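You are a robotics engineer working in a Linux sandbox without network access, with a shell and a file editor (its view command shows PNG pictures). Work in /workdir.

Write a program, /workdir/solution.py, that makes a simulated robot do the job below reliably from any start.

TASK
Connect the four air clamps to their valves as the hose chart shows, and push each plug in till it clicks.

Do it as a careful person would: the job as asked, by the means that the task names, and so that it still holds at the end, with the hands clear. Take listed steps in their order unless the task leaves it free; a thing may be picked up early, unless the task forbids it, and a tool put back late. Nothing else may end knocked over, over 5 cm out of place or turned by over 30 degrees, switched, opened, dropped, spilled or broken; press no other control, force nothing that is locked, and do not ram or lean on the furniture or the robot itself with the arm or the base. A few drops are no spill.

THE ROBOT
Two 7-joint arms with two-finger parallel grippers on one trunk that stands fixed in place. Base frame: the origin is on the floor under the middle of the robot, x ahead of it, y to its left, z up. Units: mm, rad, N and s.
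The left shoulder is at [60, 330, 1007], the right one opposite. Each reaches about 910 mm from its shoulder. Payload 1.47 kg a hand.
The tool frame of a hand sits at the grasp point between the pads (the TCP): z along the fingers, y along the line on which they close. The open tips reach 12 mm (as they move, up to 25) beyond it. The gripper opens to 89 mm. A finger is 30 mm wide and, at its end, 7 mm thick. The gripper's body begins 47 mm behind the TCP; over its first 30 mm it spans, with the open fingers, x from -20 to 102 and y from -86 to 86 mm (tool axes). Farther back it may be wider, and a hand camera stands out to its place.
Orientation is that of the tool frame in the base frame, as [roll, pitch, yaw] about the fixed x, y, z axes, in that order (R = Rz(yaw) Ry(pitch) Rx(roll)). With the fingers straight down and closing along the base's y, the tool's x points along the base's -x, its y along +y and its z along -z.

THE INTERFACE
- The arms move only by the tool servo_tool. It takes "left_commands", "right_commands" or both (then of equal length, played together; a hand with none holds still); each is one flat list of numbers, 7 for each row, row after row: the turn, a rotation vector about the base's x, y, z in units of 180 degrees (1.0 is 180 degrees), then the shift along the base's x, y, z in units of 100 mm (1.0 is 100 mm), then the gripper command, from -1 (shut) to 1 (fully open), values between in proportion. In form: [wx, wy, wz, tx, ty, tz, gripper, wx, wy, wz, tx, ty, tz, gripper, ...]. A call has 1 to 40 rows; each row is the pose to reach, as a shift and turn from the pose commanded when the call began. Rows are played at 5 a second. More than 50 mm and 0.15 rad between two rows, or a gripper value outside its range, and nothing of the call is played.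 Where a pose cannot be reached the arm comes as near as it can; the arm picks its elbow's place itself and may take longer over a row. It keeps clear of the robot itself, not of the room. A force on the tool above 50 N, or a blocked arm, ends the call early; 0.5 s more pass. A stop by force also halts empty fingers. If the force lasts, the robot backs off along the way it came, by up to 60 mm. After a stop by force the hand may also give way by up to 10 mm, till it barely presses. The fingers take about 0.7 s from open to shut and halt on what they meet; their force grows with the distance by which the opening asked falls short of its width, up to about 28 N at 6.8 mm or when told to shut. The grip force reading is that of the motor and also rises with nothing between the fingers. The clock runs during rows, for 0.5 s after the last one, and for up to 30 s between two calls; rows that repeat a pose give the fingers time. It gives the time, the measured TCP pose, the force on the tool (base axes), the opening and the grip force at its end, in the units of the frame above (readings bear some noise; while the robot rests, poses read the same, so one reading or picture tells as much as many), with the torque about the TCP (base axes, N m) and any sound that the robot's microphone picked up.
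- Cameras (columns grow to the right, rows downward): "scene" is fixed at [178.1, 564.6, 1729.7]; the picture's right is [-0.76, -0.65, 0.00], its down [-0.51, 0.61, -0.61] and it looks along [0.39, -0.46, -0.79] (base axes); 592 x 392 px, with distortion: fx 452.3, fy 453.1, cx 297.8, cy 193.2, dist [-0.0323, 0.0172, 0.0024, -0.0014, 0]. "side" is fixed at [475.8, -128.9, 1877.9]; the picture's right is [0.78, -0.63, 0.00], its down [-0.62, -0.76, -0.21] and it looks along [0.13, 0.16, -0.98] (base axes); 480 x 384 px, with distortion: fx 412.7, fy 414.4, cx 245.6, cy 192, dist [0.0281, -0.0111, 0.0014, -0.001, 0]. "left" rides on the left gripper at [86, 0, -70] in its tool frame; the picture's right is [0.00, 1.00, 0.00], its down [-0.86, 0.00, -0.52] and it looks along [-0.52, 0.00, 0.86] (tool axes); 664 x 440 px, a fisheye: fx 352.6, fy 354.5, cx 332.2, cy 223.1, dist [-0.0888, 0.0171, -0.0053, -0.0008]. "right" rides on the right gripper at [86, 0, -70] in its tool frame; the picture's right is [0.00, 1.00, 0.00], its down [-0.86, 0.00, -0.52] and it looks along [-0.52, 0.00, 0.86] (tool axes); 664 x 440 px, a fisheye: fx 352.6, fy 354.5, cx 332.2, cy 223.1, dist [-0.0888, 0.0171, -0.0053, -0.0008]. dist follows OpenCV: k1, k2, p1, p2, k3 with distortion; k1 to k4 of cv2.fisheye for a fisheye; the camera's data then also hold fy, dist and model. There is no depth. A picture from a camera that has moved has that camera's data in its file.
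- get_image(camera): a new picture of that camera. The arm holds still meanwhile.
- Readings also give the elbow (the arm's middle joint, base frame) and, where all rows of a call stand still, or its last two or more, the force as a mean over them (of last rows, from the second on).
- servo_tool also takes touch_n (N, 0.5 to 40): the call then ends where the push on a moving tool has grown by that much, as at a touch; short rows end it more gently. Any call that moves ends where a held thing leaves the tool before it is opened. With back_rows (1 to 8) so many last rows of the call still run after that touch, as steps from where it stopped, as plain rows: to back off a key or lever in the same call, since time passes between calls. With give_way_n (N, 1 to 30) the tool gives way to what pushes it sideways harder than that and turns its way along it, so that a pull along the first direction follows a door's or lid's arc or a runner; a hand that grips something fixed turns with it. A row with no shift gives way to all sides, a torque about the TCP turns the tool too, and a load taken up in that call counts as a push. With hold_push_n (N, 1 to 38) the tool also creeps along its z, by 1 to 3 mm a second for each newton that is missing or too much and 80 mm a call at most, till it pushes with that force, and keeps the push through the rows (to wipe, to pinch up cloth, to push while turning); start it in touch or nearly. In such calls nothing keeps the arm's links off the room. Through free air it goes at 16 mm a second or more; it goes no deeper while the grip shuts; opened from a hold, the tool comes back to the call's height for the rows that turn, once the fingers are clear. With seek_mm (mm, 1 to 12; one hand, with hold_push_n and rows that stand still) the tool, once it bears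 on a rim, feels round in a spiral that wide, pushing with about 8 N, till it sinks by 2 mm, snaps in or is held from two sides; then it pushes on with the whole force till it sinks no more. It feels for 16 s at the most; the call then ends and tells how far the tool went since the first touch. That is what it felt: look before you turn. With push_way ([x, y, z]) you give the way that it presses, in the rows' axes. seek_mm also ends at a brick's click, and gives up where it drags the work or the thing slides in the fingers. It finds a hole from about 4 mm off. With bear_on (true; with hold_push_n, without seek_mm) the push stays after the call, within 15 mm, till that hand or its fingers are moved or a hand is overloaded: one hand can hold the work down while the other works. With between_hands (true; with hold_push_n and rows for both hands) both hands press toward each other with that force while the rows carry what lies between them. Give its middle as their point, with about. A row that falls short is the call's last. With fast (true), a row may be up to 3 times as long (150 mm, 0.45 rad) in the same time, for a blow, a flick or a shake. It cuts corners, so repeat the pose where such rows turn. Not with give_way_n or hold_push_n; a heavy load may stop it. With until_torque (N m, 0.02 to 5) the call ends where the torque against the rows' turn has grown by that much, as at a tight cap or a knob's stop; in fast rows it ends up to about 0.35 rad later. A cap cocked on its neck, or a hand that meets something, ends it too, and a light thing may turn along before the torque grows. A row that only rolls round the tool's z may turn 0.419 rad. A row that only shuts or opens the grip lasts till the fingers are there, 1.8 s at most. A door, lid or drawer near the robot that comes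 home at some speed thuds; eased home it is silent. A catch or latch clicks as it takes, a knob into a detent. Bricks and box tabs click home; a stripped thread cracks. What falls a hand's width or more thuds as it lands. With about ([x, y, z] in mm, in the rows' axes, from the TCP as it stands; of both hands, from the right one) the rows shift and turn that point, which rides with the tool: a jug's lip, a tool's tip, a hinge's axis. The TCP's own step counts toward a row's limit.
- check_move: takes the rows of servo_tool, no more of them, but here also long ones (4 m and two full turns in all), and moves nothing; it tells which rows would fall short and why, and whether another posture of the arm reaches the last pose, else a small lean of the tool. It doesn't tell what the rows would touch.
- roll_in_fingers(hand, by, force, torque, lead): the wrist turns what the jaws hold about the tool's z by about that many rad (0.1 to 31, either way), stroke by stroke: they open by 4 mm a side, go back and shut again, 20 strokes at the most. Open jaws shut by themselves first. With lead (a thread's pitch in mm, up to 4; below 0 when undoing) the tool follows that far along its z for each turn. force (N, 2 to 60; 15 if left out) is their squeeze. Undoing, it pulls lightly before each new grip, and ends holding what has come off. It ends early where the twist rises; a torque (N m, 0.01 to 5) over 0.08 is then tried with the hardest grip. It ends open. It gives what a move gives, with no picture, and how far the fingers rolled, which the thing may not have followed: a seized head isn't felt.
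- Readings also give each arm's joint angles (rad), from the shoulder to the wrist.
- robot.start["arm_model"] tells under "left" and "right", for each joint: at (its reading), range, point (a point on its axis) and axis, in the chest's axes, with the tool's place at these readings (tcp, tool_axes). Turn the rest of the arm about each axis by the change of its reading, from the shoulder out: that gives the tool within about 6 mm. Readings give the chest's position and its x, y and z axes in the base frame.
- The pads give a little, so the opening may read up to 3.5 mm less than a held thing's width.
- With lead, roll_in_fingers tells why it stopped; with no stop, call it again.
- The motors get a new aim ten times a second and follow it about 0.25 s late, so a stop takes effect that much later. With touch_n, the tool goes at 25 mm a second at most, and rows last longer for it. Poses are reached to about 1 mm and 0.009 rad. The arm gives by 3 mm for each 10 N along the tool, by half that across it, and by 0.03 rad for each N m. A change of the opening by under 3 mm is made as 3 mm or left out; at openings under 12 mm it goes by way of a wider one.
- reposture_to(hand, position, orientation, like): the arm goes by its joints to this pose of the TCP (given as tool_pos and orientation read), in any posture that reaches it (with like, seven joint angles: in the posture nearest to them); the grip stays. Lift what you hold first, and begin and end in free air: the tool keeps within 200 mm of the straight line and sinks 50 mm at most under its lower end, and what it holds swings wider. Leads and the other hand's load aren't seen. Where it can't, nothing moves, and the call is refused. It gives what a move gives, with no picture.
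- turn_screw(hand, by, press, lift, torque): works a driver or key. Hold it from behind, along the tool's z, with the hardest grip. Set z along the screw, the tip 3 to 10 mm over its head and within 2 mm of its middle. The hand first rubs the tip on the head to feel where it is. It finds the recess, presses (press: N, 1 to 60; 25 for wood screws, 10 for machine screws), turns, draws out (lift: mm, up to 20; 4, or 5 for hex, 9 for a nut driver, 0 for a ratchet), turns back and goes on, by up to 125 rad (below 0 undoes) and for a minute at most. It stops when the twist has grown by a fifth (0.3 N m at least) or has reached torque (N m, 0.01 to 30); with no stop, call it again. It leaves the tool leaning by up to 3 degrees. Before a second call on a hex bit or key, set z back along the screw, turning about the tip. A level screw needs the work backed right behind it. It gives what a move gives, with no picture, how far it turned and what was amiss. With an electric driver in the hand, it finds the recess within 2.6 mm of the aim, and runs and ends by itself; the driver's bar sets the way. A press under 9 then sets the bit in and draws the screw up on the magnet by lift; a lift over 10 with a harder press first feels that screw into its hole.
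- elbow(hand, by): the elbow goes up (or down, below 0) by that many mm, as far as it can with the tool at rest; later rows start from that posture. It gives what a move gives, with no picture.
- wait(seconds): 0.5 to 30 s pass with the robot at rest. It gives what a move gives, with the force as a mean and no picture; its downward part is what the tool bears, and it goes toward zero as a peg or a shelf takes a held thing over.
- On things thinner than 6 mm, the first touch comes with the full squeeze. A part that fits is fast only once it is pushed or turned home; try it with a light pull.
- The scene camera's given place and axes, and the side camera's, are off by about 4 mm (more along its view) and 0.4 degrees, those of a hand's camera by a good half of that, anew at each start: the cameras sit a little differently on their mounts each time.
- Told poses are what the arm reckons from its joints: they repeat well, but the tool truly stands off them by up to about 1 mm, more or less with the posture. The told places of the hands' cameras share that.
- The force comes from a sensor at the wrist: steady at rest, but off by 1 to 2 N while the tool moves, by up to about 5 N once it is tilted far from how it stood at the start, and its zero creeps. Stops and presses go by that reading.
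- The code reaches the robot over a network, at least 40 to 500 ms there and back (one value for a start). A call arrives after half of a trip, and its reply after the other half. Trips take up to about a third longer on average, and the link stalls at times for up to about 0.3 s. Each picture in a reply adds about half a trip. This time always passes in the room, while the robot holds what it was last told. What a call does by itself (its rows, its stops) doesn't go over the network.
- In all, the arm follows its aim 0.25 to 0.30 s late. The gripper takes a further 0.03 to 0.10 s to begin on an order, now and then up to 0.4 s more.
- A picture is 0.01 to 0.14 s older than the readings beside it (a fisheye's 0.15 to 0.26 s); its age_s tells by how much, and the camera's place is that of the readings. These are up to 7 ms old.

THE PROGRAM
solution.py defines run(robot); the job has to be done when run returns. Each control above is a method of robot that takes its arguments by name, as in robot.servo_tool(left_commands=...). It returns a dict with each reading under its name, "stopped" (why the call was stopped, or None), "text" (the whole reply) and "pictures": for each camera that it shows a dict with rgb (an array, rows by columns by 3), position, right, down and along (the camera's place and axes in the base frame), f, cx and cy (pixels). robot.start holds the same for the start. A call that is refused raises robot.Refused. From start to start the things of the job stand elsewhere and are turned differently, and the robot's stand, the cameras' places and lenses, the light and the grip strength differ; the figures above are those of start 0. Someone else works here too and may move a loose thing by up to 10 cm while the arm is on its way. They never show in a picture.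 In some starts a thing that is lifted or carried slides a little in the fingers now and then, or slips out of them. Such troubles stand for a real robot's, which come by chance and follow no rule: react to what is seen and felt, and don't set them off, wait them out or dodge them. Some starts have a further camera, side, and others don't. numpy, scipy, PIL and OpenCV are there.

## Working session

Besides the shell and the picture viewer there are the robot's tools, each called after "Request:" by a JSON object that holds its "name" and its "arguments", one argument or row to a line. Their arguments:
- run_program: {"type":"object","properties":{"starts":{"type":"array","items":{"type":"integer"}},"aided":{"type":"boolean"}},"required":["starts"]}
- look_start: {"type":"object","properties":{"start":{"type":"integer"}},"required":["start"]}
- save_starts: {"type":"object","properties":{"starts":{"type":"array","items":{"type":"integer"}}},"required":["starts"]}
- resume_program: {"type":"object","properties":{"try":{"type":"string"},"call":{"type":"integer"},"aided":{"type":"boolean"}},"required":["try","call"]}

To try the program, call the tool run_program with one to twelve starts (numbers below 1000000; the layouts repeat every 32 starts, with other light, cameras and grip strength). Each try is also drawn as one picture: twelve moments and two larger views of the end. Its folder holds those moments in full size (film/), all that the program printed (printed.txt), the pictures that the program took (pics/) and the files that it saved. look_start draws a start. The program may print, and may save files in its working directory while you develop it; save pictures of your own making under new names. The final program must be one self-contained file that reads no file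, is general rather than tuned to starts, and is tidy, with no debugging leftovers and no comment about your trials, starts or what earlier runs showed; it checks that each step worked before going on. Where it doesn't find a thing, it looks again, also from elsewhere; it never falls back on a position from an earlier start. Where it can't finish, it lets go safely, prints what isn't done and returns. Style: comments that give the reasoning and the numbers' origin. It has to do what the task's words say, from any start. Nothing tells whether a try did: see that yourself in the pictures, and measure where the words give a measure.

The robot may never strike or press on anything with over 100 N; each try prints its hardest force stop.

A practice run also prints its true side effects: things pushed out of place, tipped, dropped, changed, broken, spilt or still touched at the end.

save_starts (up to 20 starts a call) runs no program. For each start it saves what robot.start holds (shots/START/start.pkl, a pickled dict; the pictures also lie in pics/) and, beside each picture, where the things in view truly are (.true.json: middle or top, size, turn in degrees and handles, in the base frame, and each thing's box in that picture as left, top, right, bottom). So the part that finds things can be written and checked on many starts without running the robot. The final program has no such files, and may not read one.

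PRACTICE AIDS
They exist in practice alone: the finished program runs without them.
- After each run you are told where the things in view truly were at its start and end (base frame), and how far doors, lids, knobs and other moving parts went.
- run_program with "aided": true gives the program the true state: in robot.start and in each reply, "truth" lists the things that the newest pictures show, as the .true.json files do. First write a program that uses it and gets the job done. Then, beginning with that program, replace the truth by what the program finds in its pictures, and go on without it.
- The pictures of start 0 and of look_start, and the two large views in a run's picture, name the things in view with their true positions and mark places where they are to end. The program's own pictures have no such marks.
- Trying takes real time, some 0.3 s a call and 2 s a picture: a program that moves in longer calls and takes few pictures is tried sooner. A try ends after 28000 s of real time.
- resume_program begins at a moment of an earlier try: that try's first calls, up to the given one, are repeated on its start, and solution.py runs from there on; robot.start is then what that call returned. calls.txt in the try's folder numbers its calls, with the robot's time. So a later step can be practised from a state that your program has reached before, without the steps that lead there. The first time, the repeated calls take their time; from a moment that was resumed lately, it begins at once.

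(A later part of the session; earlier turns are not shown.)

```bash
cd /workdir; cat src/h_hand.py
```

```text
# ------------------------------------------------------------------ handling

GRASP_OPENING = 20.0        # 3.5 mm to spare on either side of the hexagon's corners
# Places (toward the camera, sideways) at which a port's hole is felt for. The camera
# cannot see how a held plug lies toward or away from it, so that way comes first.
FEELING = ((0, 0), (4, 0), (-4, 0), (8, 0), (-8, 0), (0, 0), (0, 3), (0, -3), (12, 0), (-12, 0))
SAFE_HEIGHT = 190.0         # finger tips over the bench between steps: over the hoses' arches


class Hand(Arm):
    """An arm that gets about the room, looks, and handles plugs."""

    def __init__(self, robot, name, room):
        super().__init__(robot, name)
        self.room = room

    def lack(self, pose):
        """How far a pose's finger tips are under the safe height."""
        return self.room.bench + SAFE_HEIGHT - (pose[0] + FINGER_TIP * pose[1][:, 2])[2]

    def overhead(self, pose):
        """Poses at the safe height over a pose, drawn in more and more for the sake of reach."""
        inward = heading(azimuth(self.pivots[0] - pose[0]))
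        return [shifted(pose, max(0, self.lack(pose)) * UP + back * inward) for back in (0, 30, 60, 100)]

    def rise(self):
        if self.lack((self.pos, self.axes)) > 10:
            poses = self.overhead((self.pos, self.axes))
            self.travel(next((p for p in poses if self.room.track(self, self.joints, [p], 0) is not None), poses[-1]))

    def go(self, pose):
        """Brings the empty hand to a pose from above."""
        self.rise()
        postures = (self.room.posture(self, p) for p in self.overhead(pose))
        above = next((joints for joints in postures if joints is not None), None)
        if above is None:
            raise Setback(f"the {self.name} arm cannot reach a pose")
        if not self.room.swing_is_clear(self, self.joints, above):
            # Drawn in and up, the hand can turn as it likes.
            for joints in (self.joints, above):
                self.swing(np.r_[joints[0], 0.0, -0.3, 1.5, 0.0, 1.3, joints[6]])
        self.swing(above)
        self.travel(pose)

    def park(self):
        self.go((np.array([380.0, 520.0 * self.side, 1080.0]), frame(-UP, [0, -self.side, 0])))

    def look_from(self, eye, target, top):
        """A picture from eye; the hand rolls a little where the wrist needs that."""
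        eye, target = np.array(eye, float), np.array(target, float)
        poses = [aimed(eye, target, turn(unit(eye - target) * roll) @ top)
                 for roll in (0, 0.25, -0.25, 0.5, -0.5, 0.8, -0.8)]
        self.go(next((p for p in poses if self.room.posture(self, p) is not None), poses[0]))
        return self.look()

    def port_views(self, middle):
        """Three close pictures of the ports, from places well apart."""
        s = self.side
        near = np.array([middle[0], s * max(s * middle[1], 40), middle[2]])
        self.opening = FULL_OPENING
        return [self.look_from(near + eye, middle, top) for eye, top in (
            ([-110, 30 * s, 235], [-1, -0.5 * s, 0]), ([-30, 70 * s, 260], [0, -s, 0]), ([10, 0, 260], [1, 0, 0]))]

    def find_plate(self):
        """Finds the ports, and this hand's camera error, from four different views."""
        s = self.side
        for y in (50, -150, 250, 0):
            view = self.look_from([500, s * max(y + 30, 0), BENCH_GUESS + 340], [660, s * y, BENCH_GUESS], [-1, 0, 0])
            pose = search_plate(view)
            if pose is None:
                continue
            plate, mount, agreeing = fit_plate([view] + self.port_views(pose[:3]), pose)
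            if agreeing >= 32:
                # Each arm keeps its own plate, which takes up that arm's own errors.
                self.plate, self.mount = plate, mount
                self.room.plate, self.room.bench = plate, plate.bench
                return
        raise Setback("the plate with the ports was not found")

    def read_chart(self):
        """Finds the chart behind the plate; returns each valve's clamp."""
        centre = self.plate.centre
        for eye, aside in (([-130, 60, 260], 0), ([-60, -60, 240], -120), ([-60, 160, 240], 160), ([-200, 100, 300], 0)):
            view = self.look_from(centre + np.multiply(eye, [1, self.side, 1]), centre + [330, aside * self.side, 130], -UP)
            chart = find_chart(view, self.plate)
            clamps = chart and chart.read(view)
            if clamps:
                self.room.chart = chart
                return clamps
        raise Setback("the hose chart could not be read")

    def survey(self, shift):
        """Maps this arm's side of the bench from two pictures taken from one point."""
        centre, s = self.plate.centre, self.side
        below = np.array([centre[0] + 20, centre[1] + 280 * s, self.plate.bench])
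        eye = below + 340 * UP + np.multiply(shift, [1, s, 1])
        poses = [aimed(eye, below + [0, s * y, 0], np.array([0, -s, 0])) for y in (170, -50)]
        self.go(poses[0])
        self.set_opening(FULL_OPENING)
        views = [self.look()]
        self.travel(poses[1])
        views.append(self.look())
        return Map(views, self.plate, (centre[0] - 220, centre[0] + 300), sorted([centre[1], centre[1] + 620 * s]))

    # On the bench

    def feel_bench(self, pose):
        """Lowers the open fingers' corner to the bench, and lifts it off again by a hair."""
        self.follow([shifted(pose, -5 * UP)], 1.5, touch_n=3)
        self.follow([(np.r_[pose[0][:2], self.pos[2] + CORNER_GAP], pose[1])])

    def touch_down(self, pose):
        self.opening = GRASP_OPENING
        self.travel(shifted(pose, 25 * UP), shifted(pose, 12 * UP), rest=1)
        self.feel_bench(pose)

    def tow(self, take, poses):
        self.go(shifted(take, 60 * UP))
        self.touch_down(take)
        self.set_opening(0)
        # The hose is 4 mm thick, and the pads give by 1 mm.
        if not 1 < self.width < 5.5:
            raise Setback(f"the fingers shut to {self.width} mm, which is not one hose")
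        self.travel(*poses, step=20)
        self.set_opening(GRASP_OPENING)

    def shut_on_plug(self):
        self.set_opening(0)
        # The hexagon is 11 mm over its flats and 12.7 mm over its corners.
        if not 10.2 < self.width < 13.6:
            raise Setback(f"the fingers shut to {self.width} mm, which is not the plug alone")

    def inspect(self, grasp):
        """The plug as two close looks show it: their parallax tells how high its neck is."""
        (x, y, _), plug = grasp.plug.neck, grasp.plug
        sightings, slopes = [], []
        for move, aside in ((self.go, 30), (self.travel, -30)):
            move(self.drawn_in(shifted(grasp.hover, aside * plug.side + 10 * UP)))
            close = Map([self.look()], self.plate, (x - 70, x + 70), (y - 70, y + 70), 0.5)
            seen = [p for p in close.plugs(0.2) if p.colour == plug.colour and p.distance(plug) < 14]
            if not seen:
                raise Setback("the plug is no longer there")
            sightings.append(seen[0])
            slopes.append((close.eye - seen[0].neck) / (close.eye - seen[0].neck)[2])
        spread = slopes[0] - slopes[1]
        # The 1.5 mm taken off are the measure's noise; most plugs lie flat.
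        height = np.clip((sightings[1].neck - sightings[0].neck) @ spread / (spread @ spread + 0.01), 0, 20)
        height = min(height, max(0, 2 * (height - 1.5)))
        # A lifted plug rests on its hexagon's front edge, and from 18 degrees on, on its nipple.
        tilt = np.interp(height, [0, 7, 12.7, 20], np.radians([0, 18, 30, 45]))
        neck = (sightings[0].neck + sightings[1].neck + height * (slopes[0] + slopes[1])) / 2
        return Plug(plug.colour, neck, azimuth(sightings[0].way + sightings[1].way), plug.score, tilt)

    def pick(self, grasp):
        """Takes a plug after a close look at it; returns the grasp as it was made."""
        made = Grasp(self.inspect(grasp), grasp.slant, self.plate.bench)
        self.touch_down(made.pose)
        self.shut_on_plug()
        return made

    def slide(self, grasp, colour):
        """How much farther out than reckoned the camera sees the plug's boot; None if that is hidden."""
        view = self.look()
        along = np.arange(-26, 32, 0.25)
        spots = (grasp.tip + 4.5 * grasp.front + np.multiply.outer(along - PLUG_TIP, grasp.way)[:, None]
                 + np.multiply.outer([-11, 11, -2.7, 0, 2.7], [0, 1, 0]))
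        tint = warmth(view.sample(view.rgb, self.pos + spots @ self.axes.T)) * (1 if colour == "yellow" else -1)
        paint = ramp(tint, 0.2, 0.45)
        # The other colour, or this one on the fingers as well, is a hose that passes in front.
        shown = (1 - paint[:, :2].max(1)) * (1 - ramp(-tint[:, 2:], 0.3, 0.5).max(1))
        # The boot is 9 mm of paint before 15 mm of steel; its face looks 0.7 mm farther out than it is.
        fits = np.correlate((paint[:, 2:].mean(1) - 0.5) * shown, np.r_[np.full(36, 1 / 36), np.full(60, -1 / 60)], "valid")
        face = fits.argmax() + 36
        return along[face] - 0.7 if fits.max() > 0.45 and shown[face - 8:face + 12].mean() > 0.7 else None

    def sight(self, grasp, colour):
        """Corrects where the plug's tip is taken to be; tells whether the camera could see that."""
        slide = self.slide(grasp, colour)
        grasp.tip = grasp.tip + (slide or 0) * grasp.way
        return slide is not None

    # At the port

    def depth(self, grasp, mouth):
        return mouth[2] - (self.pos + self.axes @ grasp.tip)[2]

    def lean(self, by, load):
        """Presses down by that many mm more (about 1 N each) and yields to the side load.

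        The arm gives mostly in its shoulder. Turning the aim about the shoulder
        makes up for just that, where aiming straight down would bend the plug.
        """
        lever = self.pos - self.pivots[0]
        spin = unit(np.cross(UP, lever)) * by / np.hypot(*lever[:2])
        shift = np.cross(spin, lever) + 0.1 * load * [1, 1, 0]
        count = int(abs(by) / 2.5) + 1
        self.send([(spin * k / count, shift * k / count) for k in range(1, count + 1)])

    def ease(self, rest):
        """Takes the load off the hand, so that it doesn't jump when it opens."""
        for _ in range(4):
            load = self.force - rest
            if abs(load[2]) < 2.5 and np.linalg.norm(load) < 4.5:
                break
            self.lean(-0.8 * load[2], load)

    def stir(self, grasp, mouth, front):
        """Circles the nipple just over the port, to push off a hose that sags onto it.

        Such a hose would be pinched under the hexagon. 11 mm out, it drops between the collars.
        """
        axes = np.array([heading(front), heading(front + np.pi / 2)])
        standing = np.reshape([self.plate.mouth(port) for port in self.room.filled], (-1, 3))
        path = [mouth + 8 * UP, mouth + 1.5 * UP]
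        for angle in front + np.arange(10) * np.pi / 4:
            for radius in (11, 8, 5, 0):
                point = mouth + radius * heading(angle) + 1.5 * UP
                # The fingers, as far up as a standing plug reaches, cover this box.
                if (box_distance((standing - point) @ axes.T, [-8, -14], [45, 14]).min(initial=9) > 8
                        and self.room.posture(self, grasp.upright(point, front), 2, self.joints) is not None):
                    break
            path.append(point)
        self.travel(*[grasp.upright(point, front) for point in path + [mouth + 1.5 * UP]], step=6)

    def seat(self, grasp, aim, front):
        """Sets the nipple down at the aim; if it sinks in there, returns the force at rest."""
        self.travel(grasp.upright(aim + 4 * UP, front))
        self.travel(grasp.upright(aim + 3 * UP, front), rest=2)
        rest, touched = self.force, None
        for _ in range(16):
            load, depth = self.force - rest, self.depth(grasp, aim)
            if touched is None and load[2] > 1.5:
                touched = depth
            if load[2] > 11 or depth > HOME_DEPTH:
                break
            if touched is None:
                self.send([(np.zeros(3), -2 * UP)])
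            else:
                self.lean(3, load)
        # In the hole the nipple sinks by 2 to 4 mm under 11 N; on the rim it stays put.
        if touched is not None and touched < 6 and depth - touched > 1.2:
            return rest
        self.ease(rest)
        return None

    def push(self, grasp, mouth, rest):
        """Leans on the plug till it has clicked and is right down, or till the fingers slip.

        The click takes about 22 N. A hand that gets deeper than the plug can go is slipping on it.
        """
        for _ in range(16):
            load = self.force - rest
            if load[2] > (22 if self.heard("snap") else 30) or self.depth(grasp, mouth) > HOME_DEPTH + 1:
                break
            self.lean(4 if load[2] < 16 else 2.5, load)
        self.ease(rest)

    def regrip(self, grasp, mouth):
        """Takes the standing plug anew, deeper between the pads, where they hold 30 N rather than 18."""
        axes = self.axes
        self.set_opening(19)
        # This point of the fingers goes this high over the mouth, which leaves them 5 mm to push.
        point, height = (([-FINGER_HALF, 0, FINGER_TIP - 12], 8) if grasp.crosswise
                         else ([-3, 0, FINGER_TIP], max(13, 9 + 5 * np.tan(grasp.slant))))
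        self.travel((mouth + height * UP - axes @ point, axes), step=8, rest=2)
        rest = self.force
        self.shut_on_plug()
        # A plug that is seated but not home stands about 5.5 mm deep.
        grasp.tip = (mouth - 5.5 * UP - self.pos) @ self.axes
        return rest

    @staticmethod
    def doorway(pose, front):
        """Poses that lead the open fingers off a standing plug, away from its hose."""
        return [shifted(pose, 25 * heading(front) + 25 * UP), shifted(pose, 50 * heading(front) + 90 * UP)]

    def press_home(self, grasp, port, rest):
        """Pushes a seated plug in; tells whether it clicked."""
        mouth = self.plate.mouth(port)
        self.forget("snap")
        self.push(grasp, mouth, rest)
        for _ in range(2):
            # A plug that is seen right down without a click went down beside the port, and must not be let go.
            if self.heard("snap") or (self.sight(grasp, port[2]) and self.depth(grasp, mouth) > HOME_DEPTH - 1.2):
                break
            self.push(grasp, mouth, self.regrip(grasp, mouth))
        return self.heard("snap")

    def plug_in(self, grasp, front, port):
        """Feels for the port under the held plug and pushes the plug home."""
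        mouth = self.plate.mouth(port)
        pushes, fresh = 0, True
        for ahead, aside in FEELING:
            if self.width < 8:
                raise Setback("the plug slipped out of the fingers")
            if fresh:
                self.sight(grasp, port[2])
                self.stir(grasp, mouth, front)
            rest = self.seat(grasp, mouth + ahead * heading(front) + aside * heading(front + np.pi / 2), front)
            fresh = rest is not None
            if fresh and self.press_home(grasp, port, rest):
                return
            self.travel((self.pos + (self.depth(grasp, mouth) + (20 if fresh else 7)) * UP, self.axes), step=6)
            pushes += fresh
            if pushes == 3:
                break
        raise Setback("the plug did not go in")

    def insert(self, grasp, route, front, port):
        """Carries the held plug along the route, pushes it home and lets go."""
        try:
            self.travel(*route, step=30)
            self.plug_in(grasp, front, port)
        except Setback:
            # Rather than dropped where it is, the plug is taken back the way it came.
            if self.width > 8:
                nearest = np.argmin([np.linalg.norm(pos - self.pos) for pos, _ in route])
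                self.follow(route[nearest::-1], 30)
            raise
        self.room.filled.add(port)
        self.set_opening(22)
        self.travel(*self.doorway((self.pos, self.axes), front), step=20)

    def unplug(self, pose, front, port):
        doorway = self.doorway(pose, front)
        self.opening = 24
        self.go(doorway[1])
        self.travel(doorway[0], pose, step=12)
        self.shut_on_plug()
        self.room.filled.discard(port)
        self.travel(shifted(pose, 35 * UP), step=5)
```

```bash
cd /workdir; cat src/i_job.py; cat debug_tail.py
```

```text
# ------------------------------------------------------------------- the job

# Shifts of the survey's eye (ahead, outward, up), for another look after a setback.
VIEWPOINTS = ((0, 0, 0), (-70, 40, -40), (30, -50, -50))


def clutter(bench, plug):
    """How much of other hoses and plugs lies where the fingers take a plug, 0 to 1.

    A hose along the fingers' way reads 1, one across it 0.2, and one over the plug thrice that.
    """
    pose, paint = np.r_[plug.neck[:2], plug.angle], np.maximum(*bench.colour.values())
    return max(weight * bench.spots(image, pose, lattice(np.arange(3, 20), (side,)))
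               for image, sides, weight in ((paint, range(-18, 19, 2), 1), (paint, (0,), 3),
                                            (bench.steel, (-17, -14, 14, 17), 1))
               for side in sides)


def is_free(bench, plug):
    """Whether a plug can be taken as it lies.

    A hose across the first 70 mm of its own would be caught between that and the fingers, and come along.
    """
    return clutter(bench, plug) < 0.4 and bench.uncovered(plug) > 70


def hoses(bench, plugs):
    """The plugs of one colour in groups, as the hoses most likely join them."""
    costs = {(i, j): bench.pair_cost(plugs[i], plugs[j]) for i, j in itertools.combinations(range(len(plugs)), 2)}
    choices = [pairs for count in range(3) for pairs in itertools.combinations(costs, count)
               if len({i for pair in pairs for i in pair}) == 2 * count]
    best = min(choices, key=lambda pairs: sum(costs[pair] - 24 for pair in pairs))
    groups = [[plugs[i] for i in pair] for pair in best]
    # False finds score under 0.45.
    return groups + [[p] for p in plugs if p.score > 0.45 and not any(p in group for group in groups)]


def free_end(bench, plugs, anchor, spare):
    """The plug whose hose comes from the anchor, or None.

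    Taking a plug of the colour's other hose would join the wrong ports, so a choice also
    has to account for that hose, whose plugs were last seen as spare. Costs are as in a trace.
    """
    def moved(plug):
        return min([8] + [plug.distance(old) / 5 for old in spare])

    def rest_cost(rest):
        ways = [(24 if spare else 0, ())]
        if spare:
            ways += [(14 + moved(p), (p,)) for p in rest]
            ways += [((moved(a) + moved(b) + bench.pair_cost(a, b)) / 2, (a, b)) for a, b in itertools.combinations(rest, 2)]
        return min(cost + 15 * sum(p.score > 0.45 and p not in used for p in rest) for cost, used in ways)

    options = [(10 + rest_cost(plugs), 0, None)]
    for plug in plugs:
        if plug.score > 0.35 and np.linalg.norm(plug.neck - anchor) < HOSE_LENGTH + 20:
            cost = 6 * (1 - plug.score) + 8 - moved(plug) + bench.anchor_cost(plug, anchor) / 2
            options.append((cost + rest_cost([p for p in plugs if p is not plug]), len(options), plug))
    return min(options)[2]


class Job:
    def __init__(self, robot):
        self.room = Room()
        self.hands = {name: Hand(robot, name, self.room) for name in ("left", "right")}
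        self.busy = None
        self.links = []     # (hand, outer port, inner port), in the order of work
        self.spare = {}     # for a hand and a colour, the plugs of the hose not yet taken
        self.setbacks = 0
        self.tows = 0

    def use(self, hand):
        """Gives the bench to one hand at a time."""
        for other in self.hands.values():
            if other is not hand and self.busy in (other, None):
                other.park()
        self.busy = hand

    def begin(self, hand, bench, links):
        """Takes the easiest hose for one of the links and plugs it into the outer port."""
        planner, plugs, options = Planner(hand, self.room), bench.plugs(), []
        for link in links:
            mine = [p for p in plugs if p.colour == link[0][2]][:5]
            errand = Errand(hand, link[0], outward=hand.side * 1.6)
            # A plug in the outermost port would stand in the way of the hose from the one beside it.
            outermost = link[0][2] == ("blue" if hand.side > 0 else "yellow")
            for own in hoses(bench, mine):
                for plug in own:
                    plan = planner.grasp(plug, errand)
                    # A hose that bends outward from its port stays as it is laid; the other way it springs about.
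                    cost = (12 * clutter(bench, plug) + 6 * max(clutter(bench, p) for p in own) + 4 * (2 - len(own))
                            + np.linalg.norm(plug.neck - errand.mouth) / 100 + (1.5 * plan[0].crosswise if plan else 5)
                            + 4 * outermost + 8 * (not is_free(bench, plug)) + 2 * hand.side * bench.fold(plug)
                            + 3 * any(bench.uncovered(p) < HOSE_LENGTH for p in own))
                    options.append((cost, len(options), link, plug, own, [p for p in mine if p not in own and p.score > 0.45]))
        if not options:
            raise Setback("no hose was found")
        _, _, link, plug, own, self.spare[hand, link[0][2]] = min(options)
        errands = [errand for errand, _ in itertools.islice(planner.lanes(bench, link, own), 3)]
        if not errands:
            raise Setback("there is no room to lay a hose out")
        if not self.bring(hand, bench, plug, errands):
            self.tow(hand, planner.tow(bench, plug, planner.staging_spots(bench, plug, errands[0])))

    def finish(self, hand, bench, link):
        """Plugs in the second end of a hose that has its first in one of the link's ports."""
        planner, colour = Planner(hand, self.room), link[0][2]
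        plugs = [p for p in bench.plugs() if p.colour == colour]
        plug = None
        if link[0] in self.room.filled:
            plug = free_end(bench, plugs, hand.plate.mouth(link[0]), self.spare[hand, colour])
        if plug and self.bring(hand, bench, plug, [Errand(hand, link[1], link[0])]):
            return
        lanes = list(itertools.islice(planner.lanes(bench, link, [plug] if plug else []), 6))
        # The hose springs back from any other way than straight out from its port.
        tow = plug and self.tows < 2 and planner.tow(bench, plug, [spot for _, spot in lanes if spot.distance(plug) > 35])
        if tow:
            self.tow(hand, tow)
            return
        # Wherever the free end has got to, the plugged one can be found: start from that again.
        port = link[0] if link[0] in self.room.filled else link[1]
        for errand, _ in lanes:
            plan = planner.unplugging(port, errand)
            if plan:
                grasp, pose, route, yaw = plan
                self.tows = 0
                hand.unplug(pose, grasp.plug.angle, port)
                hand.insert(grasp, route, grasp.plug.angle + yaw, errand.port)
                return
        raise Setback("a hose's second plug is out of reach")

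    def bring(self, hand, bench, plug, errands):
        """Does one of the errands with a plug if it can be taken where it lies; tells whether it could."""
        planner = Planner(hand, self.room)
        for slants, errand in itertools.product((SLANTS, [CROSSWISE]), errands if is_free(bench, plug) else []):
            plan = planner.grasp(plug, errand, slants)
            if plan:
                grasp = hand.pick(plan[0])
                yaw = plan[1] + wrap(plug.angle - grasp.plug.angle)
                hand.insert(grasp, errand.route(grasp, yaw), grasp.plug.angle + yaw, errand.port)
                self.tows = 0
                return True
        return False

    def tow(self, hand, plan):
        if not plan:
            raise Setback("a plug is out of reach")
        self.tows += 1
        hand.tow(*plan)

    def check_ports(self):
        """Strikes off the plugged ports that are seen to be open."""
        hand = self.busy
        hand.forget("pop")
        scores = plugged(hand.port_views(hand.plate.centre), hand.plate)
        self.room.filled -= {port for port, score in zip(PORTS, scores) if score < -0.2}

    def step(self):
        """Does the next thing that the ports' state asks for."""
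        todo = sorted((l for l in self.links if not self.room.filled >= set(l[1:])),
                      key=lambda l: -len(self.room.filled & set(l[1:])))
        hand, outer, inner = todo[0]
        self.use(hand)
        bench = hand.survey(VIEWPOINTS[self.setbacks % len(VIEWPOINTS)])
        if self.room.filled & {outer, inner}:
            self.finish(hand, bench, (outer, inner))
        else:
            self.begin(hand, bench, [l[1:] for l in todo if l[1][:2] == outer[:2]])

    def share_out(self, clamps):
        """Gives each arm the two valves and clamps nearer to it, and sets the order of work.

        Links that end at an inner valve come first: their hoses are the ones that others sag onto.
        """
        pairs = sorted(enumerate(clamps), key=sum)
        for hand, share in ((self.hands["left"], pairs[:2]), (self.hands["right"], pairs[2:])):
            for valve, clamp in share:
                outer, inner = sorted([("valve", valve), ("clamp", clamp)], key=lambda block: hand.side * block[1])
                self.links += [(hand, (*outer, colour), (*inner, colour)) for colour in COLOURS]
        # The arm that is farther from the plate begins: it needs the most room for its hand.
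        nearer = np.sign(self.room.plate.centre[1])
        self.links.sort(key=lambda link: (link[1][0], nearer * link[0].side * (1 if link[1][0] == "clamp" else -1)))

    def prepare(self):
        for hand in self.hands.values():
            self.use(hand)
            hand.find_plate()
        self.share_out(self.busy.read_chart())

    def work(self):
        self.prepare()
        idle = 0
        while len(self.room.filled) < len(PORTS) and idle < 8:
            before = len(self.room.filled)
            try:
                self.step()
                self.setbacks = 0
                # A pop is a plug coming out of its port.
                if self.busy.heard("pop") or len(self.room.filled) == len(PORTS):
                    self.check_ports()
            except Setback as setback:
                print("trying again:", setback)
                self.setbacks += 1
                self.busy.set_opening(GRASP_OPENING)
            idle = 0 if len(self.room.filled) > before else idle + 1

    def leave(self):
        """Takes both hands clear and tells what is not done."""
        for hand in self.hands.values():
            try:
                hand.set_opening(max(hand.opening, GRASP_OPENING))
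                if hand is self.busy:
                    hand.park()
            except Setback as setback:
                print("not parked:", setback)
        for row, block, colour in PORTS:
            if (row, block, colour) not in self.room.filled:
                print(f"not done: no plug in the {colour} port of {row} {block + 1}")


def run(robot):
    job = Job(robot)
    try:
        job.work()
    except Setback as setback:
        print("giving up:", setback)
    job.leave()


# ======== DEBUG TAIL ========
import time as _t, pickle as _pk, traceback as _tb
np.set_printoptions(precision=1, suppress=True, linewidth=200)
_log = open('log.txt', 'w', buffering=1); _S = {'t': 0, 'n': 0, 'call': 0}
def _L(*a): print('%6.1f #%d' % (_S['t'], _S['call']), *a, file=_log)
def _f(v):
    if isinstance(v, Plug): return '%s(%.0f,%.0f,%.0f|%.2f)' % ((v.colour or 's')[0], v.neck[0], v.neck[1], np.degrees(v.angle), v.score) + ('t%.0f' % np.degrees(v.tilt) if v.tilt else '')
    if isinstance(v, Grasp): return 'G[%s %.0f]' % (_f(v.plug), np.degrees(v.slant))
    if isinstance(v, Errand): return 'E' + _f(v.port) + ('' if v.outward is None else '@%.0f' % np.degrees(v.outward))
    if isinstance(v, Arm): return v.name[0]
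    if isinstance(v, (Map, View)): return '.'
    if isinstance(v, tuple) and len(v) == 3 and v[0] in ('clamp', 'valve') if isinstance(v, tuple) and v and isinstance(v[0], str) else False: return '%s%d%s' % (v[0][0].upper(), v[1] + 1, v[2][0])
    if isinstance(v, np.ndarray): return 'R' if v.shape == (3, 3) else str(v) if v.size < 17 else 'arr'
    if isinstance(v, (list, tuple)): return '(' + ' '.join(_f(x) for x in v[:9]) + ')'
    if isinstance(v, (float, np.floating)): return '%.2f' % v
    return str(v)[:150]
def _wrap(cls, name, quiet=False):
    raw = cls.__dict__.get(name)
    if raw is None: return
    static = isinstance(raw, staticmethod); f = getattr(cls, name)
    def g(*a, **k):
        t = _t.process_time(); args = ' '.join(_f(x) for x in a[0 if static else 1:])
        if not quiet: _L('>', name, args[:60] if name not in ('regrip', 'pick') else '')
        try: r = f(*a, **k)
        except Setback as e: _L('!', name, e); raise
        if quiet or r is not None: _L('<', name, args if name == 'bring' else '', '=', _f(r))
        return r
    setattr(cls, name, staticmethod(g) if static else g)
for _n in 'find_plate read_chart tow pick regrip unplug park'.split(): _wrap(Hand, _n)
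_sg = Hand.slide
def _slide(h, g, c):
    r = _sg(h, g, c); _L('< sight = %s/%.1f' % ('?' if r is None else '%.1f' % r, h.plate.centre[2] - (h.pos + h.axes @ (g.tip + (r or 0) * g.way))[2])); return r
Hand.slide = _slide
_dw = Hand.insert
def _ins(h, g, route, front, port):
    _L('errand', _f(port), 'front %.0f slant %.0f' % (np.degrees(front) % 360, np.degrees(g.slant))); _dw(h, g, route, front, port)
    if 'truth' in h.robot.start:
        h.look(); m = h.plate.mouth(port); T = _S['truth']; T = T['things'] if isinstance(T, dict) else T
        _L('truez', [t['centre'][2] for t in T if 'plug' in t['name'] and np.hypot(*(t['centre'] - m)[:2]) < 6])
Hand.insert = _ins
_ac = Map.anchor_cost
def _acost(m, p, a):
    r = _ac(m, p, a); _L('anchor_cost', _f(p), '%.1f' % r); return r
Map.anchor_cost = _acost
for _n in 'inspect seat press_home'.split(): _wrap(Hand, _n, True)
for _n in 'begin finish verify read_chart'.split(): _wrap(Job, _n)
for _n in 'bring'.split(): _wrap(Job, _n, True)
for _n in 'staging_spots'.split(): _wrap(Planner, _n, True)
def _wrapf(name):
    f = globals()[name]
    def g(*a):
        r = f(*a); _L('<', name, '=', _f(r)); return r
    globals()[name] = g
_br = Job.bring
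def _bring(j, h, b, p, e):
    _L('clutter %.2f' % clutter(b, p), 'u', b.uncovered(p)); return _br(j, h, b, p, e)
Job.bring = _bring
for _n in 'hoses free_end plugged'.split(): _wrapf(_n)
def _draw(m, plugs, k=1.3):
    im = np.uint8(np.clip(m.rgb * 1.2, 0, 255))[..., ::-1].copy(); k = k * (1 if m.grid.step < 1 else m.grid.step); im = cv2.resize(im, None, fx=k, fy=k)[::-1, ::-1].copy(); H, W = im.shape[:2]
    def px(p): g = ((np.asarray(p)[:2] - m.grid.origin) / m.grid.step + .5) * k; return (int(round(W - g[1] - .5)), int(round(H - g[0] - .5)))
    for p in plugs:
        cv2.polylines(im, [np.array([px(p.at(a, l)) for a, l in ((0, -6.3), (23, -6.3), (32, 0), (23, 6.3), (0, 6.3))])], True, (0, 0, 255), 1)
        cv2.putText(im, '%.2f' % p.score, px(p.at(36)), 0, .4, (0, 90, 0), 1)
    cv2.putText(im, '#%d %.0fs' % (_S['call'], _S['t']), (5, 18), 0, .6, (0, 0, 255), 2)
    return im
_plugs = Map.plugs
def _pl(m, *a, **k):
    r = _plugs(m, *a, **k); _L('plugs', _f(r))
    cv2.imwrite('%s_%04d.jpg' % ('m' if m.grid.step >= 1 else 'c', _S['call']), _draw(m, r)); return r
Map.plugs = _pl
class _Spy:
    def __init__(s, r): s.r = r; s.start = r.start; s.Refused = r.Refused
    def __getattr__(s, n):
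        def g(**k):
            _S['call'] += 1; r = getattr(s.r, n)(**k); _S['t'] = r.get('time', _S['t']); _S['truth'] = r.get('truth')
            h = k.get('hand') or ('left' if 'left_commands' in k else 'right' if 'right_commands' in k else None)
            if h: _L('   ', n[:5], len(k.get(h + '_commands', [])) // 7, np.array(r[h + '_tool_pos']), 'F', np.array(r[h + '_force']), 'w', r[h + '_width'], 'q', np.array(r[h + '_joint angles']), r['stopped'] or '', r.get('heard') or '', 'SHORT' if 'short' in r['text'] or 'reach' in r['text'] else '')
            elif r.get('heard'): _L('   ', n, r['heard'])
            return r
        return g
_run = run
def run(robot):
    t = _t.time(); import builtins
    globals()['print'] = lambda *a, **k: builtins.print(*a, **k) if k else (builtins.print(*a), _L('PRINT', *a))
    try: _run(_Spy(robot))
    except Exception: _tb.print_exc(file=_log); print(_tb.format_exc()[-400:])
    print('end t=%.0f real=%.0f calls=%d' % (_S['t'], _t.time() - t, _S['call']))
```

```bash
cd /workdir; cat src/b_plate.py; cat src/c_bench.py
```

```text
# ---------------------------------------------------------------- the plate

# The fixture, measured from pictures (mm): two rows of four blocks, each block
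# with a blue port on the left and a yellow one on the right.
ROW_X = {"clamp": -43.5, "valve": 43.5}
BLOCK_PITCH, PORT_PITCH = 80.0, 36.0
PORTS = [(row, block, colour) for row in ROW_X for block in range(4) for colour in COLOURS]
PORT_LAYOUT = np.array([[ROW_X[row], (1.5 - block) * BLOCK_PITCH + (0.5 - COLOURS.index(colour)) * PORT_PITCH, 0]
                        for row, block, colour in PORTS])
PORT_HEIGHT = 53.0          # a collar's top over the bench
BENCH_GUESS = 740.0         # a usual bench height; only the first search uses it
SPOKES = np.array([heading(a) for a in np.arange(12) * np.pi / 6])


class Plate:
    """The fixture's pose: x, y, z of the middle between the ports' mouths, and yaw."""

    def __init__(self, pose):
        self.centre, self.axes = np.array(pose[:3]), turn(UP * pose[3])
        self.bench = pose[2] - PORT_HEIGHT
        self.mouths = self.centre + PORT_LAYOUT @ self.axes.T

    def mouth(self, port):
        return self.mouths[PORTS.index(port)]

    def local(self, points):
        return (points - self.centre) @ self.axes


def hole_scores(view, points):
    """How much each point looks like an open port's middle, 0 to 1.

    The hole is a dark disc of 2.8 mm radius in a brass ring, and has to be
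    darker than that ring nearly all round, which print and shadows are not.
    """
    middle = view.sample(view.grey, points[..., None, :] + 1.2 * SPOKES[::3]).mean(-1)
    ring = view.sample(view.grey, points[..., None, :] + 4.3 * SPOKES)
    ring = np.sort(ring, -1)[..., 1]
    return np.clip((ring - middle) / (ring + 15), 0, 1)


def warmth(rgb):
    """Red against blue, -1 (blue) to 1 (yellow); shadow and light hardly change it."""
    return (rgb[..., 0] - rgb[..., 2]) / (rgb[..., 0] + rgb[..., 2] + 10)


def plugged(views, plate):
    """For each port, how much more it looks plugged than open in these views, -1 to 1."""
    patch = Grid((-1.5, 1.6), (-1.5, 1.6), 0, 0.5).points.reshape(-1, 3)
    signs = np.array([[-1 if port[2] == "blue" else 1] for port in PORTS])
    votes = []
    for view in views:
        # A standing plug's boot is 22 to 33 mm over the mouth.
        boots = view.sample(warmth(view.rgb), plate.mouths[:, None] + 26 * UP + 2.5 * SPOKES)
        holes = hole_scores(view, plate.mouths[:, None] + patch).max(1)
        votes.append(ramp(signs * boots, 0.2, 0.45).mean(1) - ramp(holes, 0.15, 0.4))
    return np.mean(votes, 0)


def search_plate(view):
    """A rough pose of the plate from one picture, or None."""
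    grid = Grid((400, 1000), (-450, 450), BENCH_GUESS + PORT_HEIGHT, 1.5)
    holes = hole_scores(view, grid.points)
    collars = view.sample(warmth(view.rgb), grid.points[..., None, :] + 6.3 * SPOKES[::2]).mean(-1)
    # Spreading the peaks by 6 mm allows for the camera's error and the guessed height.
    maps = {colour: cv2.dilate((holes * ramp(sign * collars, 0.05, 0.25)).astype(np.float32), np.ones((9, 9)))
            for colour, sign in zip(COLOURS, (-1, 1))}
    best = (0, None)
    for yaw in np.radians(np.arange(-30, 31, 1.5)):
        votes = sum(np.roll(maps[port[2]], -np.rint(offset[:2] / grid.step).astype(int), (0, 1))
                    for port, offset in zip(PORTS, PORT_LAYOUT @ turn(UP * yaw).T))
        votes = cv2.blur(votes, (5, 5))
        peak = np.unravel_index(votes.argmax(), votes.shape)
        best = max(best, (votes[peak], (*grid.points[peak], yaw)), key=lambda b: b[0])
    # An open port scores about 0.5, so this asks for half of the sixteen.
    return np.array(best[1]) if best[0] > 4 else None


def spot_holes(view, plate, reach):
    """Indices and pixels of the open ports that show within reach (mm) of their place."""
    patch = Grid((-reach, reach + 0.1), (-reach, reach + 0.1), 0, 0.5).points.reshape(-1, 3)
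    disc = Grid((-4, 4.1), (-4, 4.1), 0, 0.25).points.reshape(-1, 3)
    disc = disc[np.linalg.norm(disc, axis=1) <= 4]
    indices, pixels = [], []
    for index, mouth in enumerate(plate.mouths):
        scores = hole_scores(view, mouth + patch)
        if scores.max() < 0.25:
            continue
        middle = mouth + patch[scores.argmax()]
        for _ in range(3):
            grey = view.sample(view.grey, middle + disc)
            dark = np.maximum((grey.min() + np.percentile(grey, 75)) / 2 - grey, 0) + 1e-6
            middle = middle + dark @ disc / dark.sum()
        indices.append(index)
        pixels.append(view.project(middle))
    return indices, np.reshape(pixels, (-1, 2))


def fit_plate(views, pose):
    """Fits the plate's pose and the camera's mounting error to the ports in several views.

    Returns the plate, the mount and how many holes agree with them.
    """
    # The mount's spread is the robot's stated one: 0.25 degrees and 2 mm, more along the view.
    spread = np.array([0.004, 0.004, 0.004, 2.0, 2.0, 4.0])
    x = np.r_[pose, np.zeros(6)]
    for reach in (9, 3):
        seen = [spot_holes(view, Plate(x), reach) for view in views]

        def errors(x):
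            mouths, parts = Plate(x).mouths, []
            for view, (indices, pixels) in zip(views, seen):
                view.remount(x[4:])
                parts.append((view.project(mouths[indices]) - pixels).ravel())
            return np.r_[np.concatenate(parts), x[4:] / spread]

        x = least_squares(errors, x, loss="soft_l1", x_scale=np.r_[1, 1, 1, 0.004, spread]).x
        misses = np.linalg.norm(errors(x)[:-6].reshape(-1, 2), axis=1)
    return Plate(x), x[4:], int((misses < 2).sum())


# ------------------------------------------------- plugs and hoses on the bench

# A plug, measured from pictures (mm). Lengths count from its neck, where the
# coloured boot meets the steel hexagon; the nipple is the last 9 mm.
PLUG_TIP, PLUG_HEX, PLUG_BOOT = 32.0, 23.0, 12.0
PLUG_AXIS = 5.5             # a lying plug's axis over the bench
HOSE_LENGTH = 345.0         # from boot to boot
HOSE_STEP = 5.0             # hoses are traced in steps of this length


class Plug:
    """A plug that lies on the bench; its hose may lift its boot, which tilts it nose down."""

    def __init__(self, colour, neck, angle, score, tilt=0.0):
        self.colour, self.neck, self.angle, self.score, self.tilt = colour, neck, angle, score, tilt
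        self.way, self.side = np.cos(tilt) * heading(angle) - np.sin(tilt) * UP, heading(angle + np.pi / 2)
        self.top = np.cross(self.way, self.side)

    def at(self, along, across=0.0):
        return self.neck + np.multiply.outer(along, self.way) + np.multiply.outer(across, self.side)

    def distance(self, other):
        """How far the two ends lie from those of another plug, on average."""
        ends = np.array([-PLUG_BOOT, PLUG_TIP])
        return np.linalg.norm(self.at(ends) - other.at(ends), axis=1).mean()


def lattice(along, across):
    return np.array(list(itertools.product(along, across)), float)


BOOT_SPOTS = np.r_[lattice((-2.5, -4.5, -6.5), (-3, 0, 3)), lattice((-9,), (-2, 2))]
HEX_SPOTS = lattice(np.arange(3, 22, 3), (-3.5, 0, 3.5))
FLANK_SPOTS = lattice(np.arange(3, 22, 3), (-10, 10))
TAIL_SPOTS = lattice((-12, -15, -18), (0,))


class Map:
    """The bench from above, from pictures that were all taken from one point."""

    def __init__(self, views, plate, x, y, step=1.0):
        self.plate, self.eye, self.traces = plate, views[0].pos, {}
        self.grid = Grid(x, y, plate.bench + PLUG_AXIS, step)
        # The plate hides the bench under its base and, seen aslant, behind its blocks.
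        self.on_plate = False
        for height, margin in ((0, 0), (PORT_HEIGHT, 12)):
            share = height / (self.eye[2] - plate.bench)
            local = plate.local(self.grid.points + share * (self.eye - self.grid.points))
            self.on_plate |= (np.abs(local[..., 0] + 33) < 108 - margin) & (np.abs(local[..., 1]) < 170 - margin)
        rgb = np.zeros(local.shape, np.float32)
        quality = np.zeros(local.shape[:2])
        for view in views:
            uv = view.project(self.grid.points)
            colours, margin = lookup(view.rgb, uv), self.margin(uv, len(views) > 1)
            # Most of what is in view is bench; dividing by it takes out the colour cast.
            lit = (margin > 0) & ~self.on_plate & (colours.sum(-1) > 150)
            if lit.any():
                better = margin > quality
                rgb[better] = (150 * colours / np.median(colours[lit], 0))[better]
                quality = np.maximum(quality, margin)
        # Against the bench, steel reads -0.12, a blue boot -0.55 and a yellow one 0.6.
        self.rgb, self.tint = rgb, warmth(rgb)
        self.colour = {"blue": ramp(-self.tint, 0.16, 0.45), "yellow": ramp(self.tint, 0.05, 0.45)}
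        soft = cv2.GaussianBlur(self.tint, (0, 0), 0.7 / step)
        self.steel = ramp(-soft, 0.03, 0.08) * (1 - ramp(-soft, 0.18, 0.26))
        self.bare = (np.abs(soft) < 0.08) & (rgb.mean(-1) > 70)
        self.room = self.room_without([])

    def room_without(self, plugs):
        """Each place's distance to the nearest thing other than these plugs and their hoses."""
        bare = self.bare.astype(np.uint8)
        for plug in plugs:
            for point in (*self.course(plug), *plug.at(np.arange(-PLUG_BOOT, PLUG_TIP + 1, 4))[:, :2]):
                row, column = np.rint((point - self.grid.origin) / self.grid.step).astype(int).tolist()
                cv2.circle(bare, (column, row), int(10 / self.grid.step), 1, -1)
        return self.grid.step * cv2.distanceTransform(bare * ~self.on_plate, cv2.DIST_L2, 5)

    @staticmethod
    def margin(uv, fingers_open):
        """Pixels to the picture's rim, its dark corners or the open fingers."""
        u, v = np.abs(uv[..., 0] - 332), uv[..., 1]
        margin = np.minimum(np.minimum(v, 420 - v), 325 - np.hypot(u, v - 223))
        return np.minimum(margin, np.maximum(265 - v, 105 - u)) if fingers_open else margin

    def spots(self, image, poses, spots):
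        """The image's mean over spots in a plug's own axes, for poses (x, y, angle)."""
        cos, sin = np.cos(poses[..., 2:]), np.sin(poses[..., 2:])
        points = np.stack([poses[..., :1] + cos * spots[:, 0] - sin * spots[:, 1],
                           poses[..., 1:2] + sin * spots[:, 0] + cos * spots[:, 1]], -1)
        return self.grid.sample(image, points).mean(-1)

    def plug_scores(self, colour, poses):
        paint = self.colour[colour]
        # The blurred edge of a blue hose has steel's tint, hence no paint on the hexagon.
        steel = self.spots(self.steel, poses, HEX_SPOTS) - self.spots(paint, poses, HEX_SPOTS)
        return (self.spots(paint, poses, BOOT_SPOTS) * steel
                * (1 - 0.8 * self.spots(self.steel, poses, FLANK_SPOTS))
                * (0.7 + 0.3 * self.spots(paint, poses, TAIL_SPOTS)))

    def settle(self, colour, pose):
        """Refines a plug's pose: centred across it, and along it on the boot's face."""
        paint = self.colour[colour]
        # Other hoses are left out, so that one beside the plug doesn't draw the fit.
        steel = ramp(-self.tint, 0.02, 0.09) * (1 - np.maximum(*self.colour.values()))
        hexagon, boot = np.arange(4, 23, 2), np.arange(-10, -1, 2)
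        for size in (1.0, 0.5, 0.25, 0.12):
            poses = pose + np.array(list(itertools.product(range(-2, 3), repeat=3))) * size * [0.8, 0.8, 0.05]
            fit = (self.spots(paint, poses, lattice(np.arange(-2.5, 0, 0.5), range(-3, 4)))
                   - self.spots(paint, poses, lattice(np.arange(0.5, 3, 0.5), range(-3, 4))))
            for across in range(9):
                weight = 0.5 * np.cos(across * np.pi / 11)
                fit += weight * (1.5 * self.spots(steel, poses, lattice(hexagon, (-across, across)))
                                 + 0.7 * self.spots(paint, poses, lattice(boot, (-0.8 * across, 0.8 * across)))
                                 + 0.3 * self.spots(steel, poses, lattice((26, 28), (-0.5 * across, 0.5 * across))))
            pose = poses[fit.argmax()]
        neck = np.array([pose[0], pose[1], self.plate.bench + PLUG_AXIS])
        # The boot's face is seen at its top, 4.5 mm over the axis: take out that parallax.
        sight, way = self.eye - neck, heading(pose[2])
        return neck + way * 4.5 * (sight @ way) / sight[2], wrap(pose[2])

    def plugs(self, least=0.25):
        """The plugs on the bench, the clearest first."""
        offsets = np.array(list(itertools.product((-2, 0, 2), (-2, 0, 2), np.arange(0, 2 * np.pi, 0.1))))
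        offsets[:, :2] += 4.5 * np.stack([np.cos(offsets[:, 2]), np.sin(offsets[:, 2])], 1)
        found = []
        for colour in COLOURS:
            # Boots are the places where the colour is wider than a hose.
            wide = cv2.GaussianBlur(self.colour[colour], (0, 0), 3 / self.grid.step)
            window = np.ones((int(5 / self.grid.step),) * 2)
            peaks = (wide > 0.4) & (wide == cv2.dilate(wide, window)) & ~self.on_plate
            for x, y, _ in self.grid.points[peaks]:
                poses = offsets + [x, y, 0]
                scores = self.plug_scores(colour, poses)
                if scores.max() > least:
                    found.append((scores.max(), colour, poses[scores.argmax()]))
        plugs = []
        for score, colour, pose in sorted(found, key=lambda f: -f[0]):
            middle = pose[:2] + 10 * heading(pose[2])[:2]
            if all(np.linalg.norm(plug.at(10)[:2] - middle) > 10 for plug in plugs):
                plugs.append(Plug(colour, *self.settle(colour, pose), score))
        return plugs

    def trace(self, plug):
        """Follows the hose from a plug's boot, by a beam search that favours gentle bends.

        For each step, gives the paths that were kept (cheapest first), their headings and their costs.
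        A step over bare bench costs 1.
        """
        if plug in self.traces:
            return self.traces[plug]
        own = cv2.GaussianBlur(self.colour[plug.colour], (0, 0), 1.0)
        # Where the other colour crosses, the hose may well run underneath.
        cover = self.colour[COLOURS[1 - COLOURS.index(plug.colour)]]
        cover = ramp(cv2.dilate(cover, np.ones((3, 3))), 0, 0.5)
        hose = np.maximum(0.85 * ramp(own, 0.02, 0.35) + 0.15 * own, 0.6 * cover)
        bends = np.radians([0, -4, 4, -9, 9, -15, 15, -22, 22, -31, 31])
        paths = plug.at(-PLUG_BOOT)[None, None, :2]
        angles, costs, last_bends = np.array([plug.angle + np.pi]), np.zeros(1), np.zeros(1)
        steps = self.traces[plug] = [(paths, angles, costs)]
        for _ in range(int(1.2 * HOSE_LENGTH / HOSE_STEP)):
            new_angles = angles[:, None] + bends
            strides = HOSE_STEP * np.stack([np.cos(new_angles), np.sin(new_angles)], -1)
            points = paths[:, -1:] + strides
            new_costs = (costs[:, None] + 1 - self.grid.sample(hose, points) + 1.5 * bends ** 2
                         + 1.5 * (bends - last_bends[:, None]) ** 2).ravel()
            order = np.argsort(new_costs)
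            cells = np.rint(np.c_[points.reshape(-1, 2) / 2, new_angles.ravel() / 0.15]) @ [1, 2048, 2048 ** 2]
            keep = order[np.sort(np.unique(cells[order], return_index=True)[1])[:250]]
            paths = np.concatenate([paths[keep // len(bends)], points.reshape(-1, 1, 2)[keep]], 1)
            angles, costs, last_bends = new_angles.ravel()[keep], new_costs[keep], bends[keep % len(bends)]
            steps.append((paths, angles, costs))
        return steps

    def course(self, plug):
        """The likeliest course of a plug's hose, to a little past its middle."""
        return self.trace(plug)[int(0.6 * HOSE_LENGTH / HOSE_STEP)][0][0]

    def fold(self, plug):
        """To which side of a plug its hose is folded: 1 for its left, -1 for its right."""
        strides = np.diff(self.course(plug), axis=0)
        return -np.sign(wrap(np.diff(np.arctan2(strides[:, 1], strides[:, 0]))).sum())

    def uncovered(self, plug):
        """For how many mm behind a plug no hose of the other colour lies over its own."""
        course = np.r_[plug.at(np.array([0, -HOSE_STEP]))[:, :2], self.course(plug)]
        points = np.linspace(course[:-1], course[1:], 5, endpoint=False, axis=1)
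        across = np.diff(course, axis=0)[:, None, ::-1] * [1, -1] / HOSE_STEP
        own = np.max([self.grid.sample(self.colour[plug.colour], points + k * across) for k in range(-2, 3)], 0)
        other = self.grid.sample(self.colour[COLOURS[1 - COLOURS.index(plug.colour)]], points)
        return np.flatnonzero(((other > 0.4) & (own < 0.25)).ravel()).min(initial=HOSE_LENGTH)

    def pair_cost(self, a, b):
        """How badly two plugs do as the two ends of one hose: about 5 if they are, 25 or more if not."""
        cost = 25
        for one, other in ((a, b), (b, a)):
            for count, (paths, angles, costs) in enumerate(self.trace(one)):
                near = ((np.linalg.norm(paths[:, -1] - other.at(-PLUG_BOOT)[:2], axis=1) < HOSE_STEP)
                        & (np.cos(angles - other.angle) > 0.6))
                cost = min(cost, costs.min(initial=25, where=near) + abs(count * HOSE_STEP - HOSE_LENGTH) / 12)
        # A hose that nobody has touched lies folded, its plugs side by side.
        offset = b.neck - a.neck
        folded = abs(offset @ a.way) < 14 and 28 < abs(offset @ a.side) < 48 and a.way @ b.way > 0.9
        return cost + (0 if folded else 6)

    def anchor_cost(self, plug, mouth):
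        """Likewise for a plug's hose leading to the plug that stands in a port."""
        sight = mouth + 50 * UP - self.eye
        seen = (self.eye + sight * (self.plate.bench - self.eye[2]) / sight[2])[:2]
        # The hose arches toward the camera there, so it only has to come near.
        return min(costs.min(initial=25, where=np.linalg.norm(paths[:, -1] - seen, axis=1) < 70)
                   for paths, _, costs in self.trace(plug)[25:])
```

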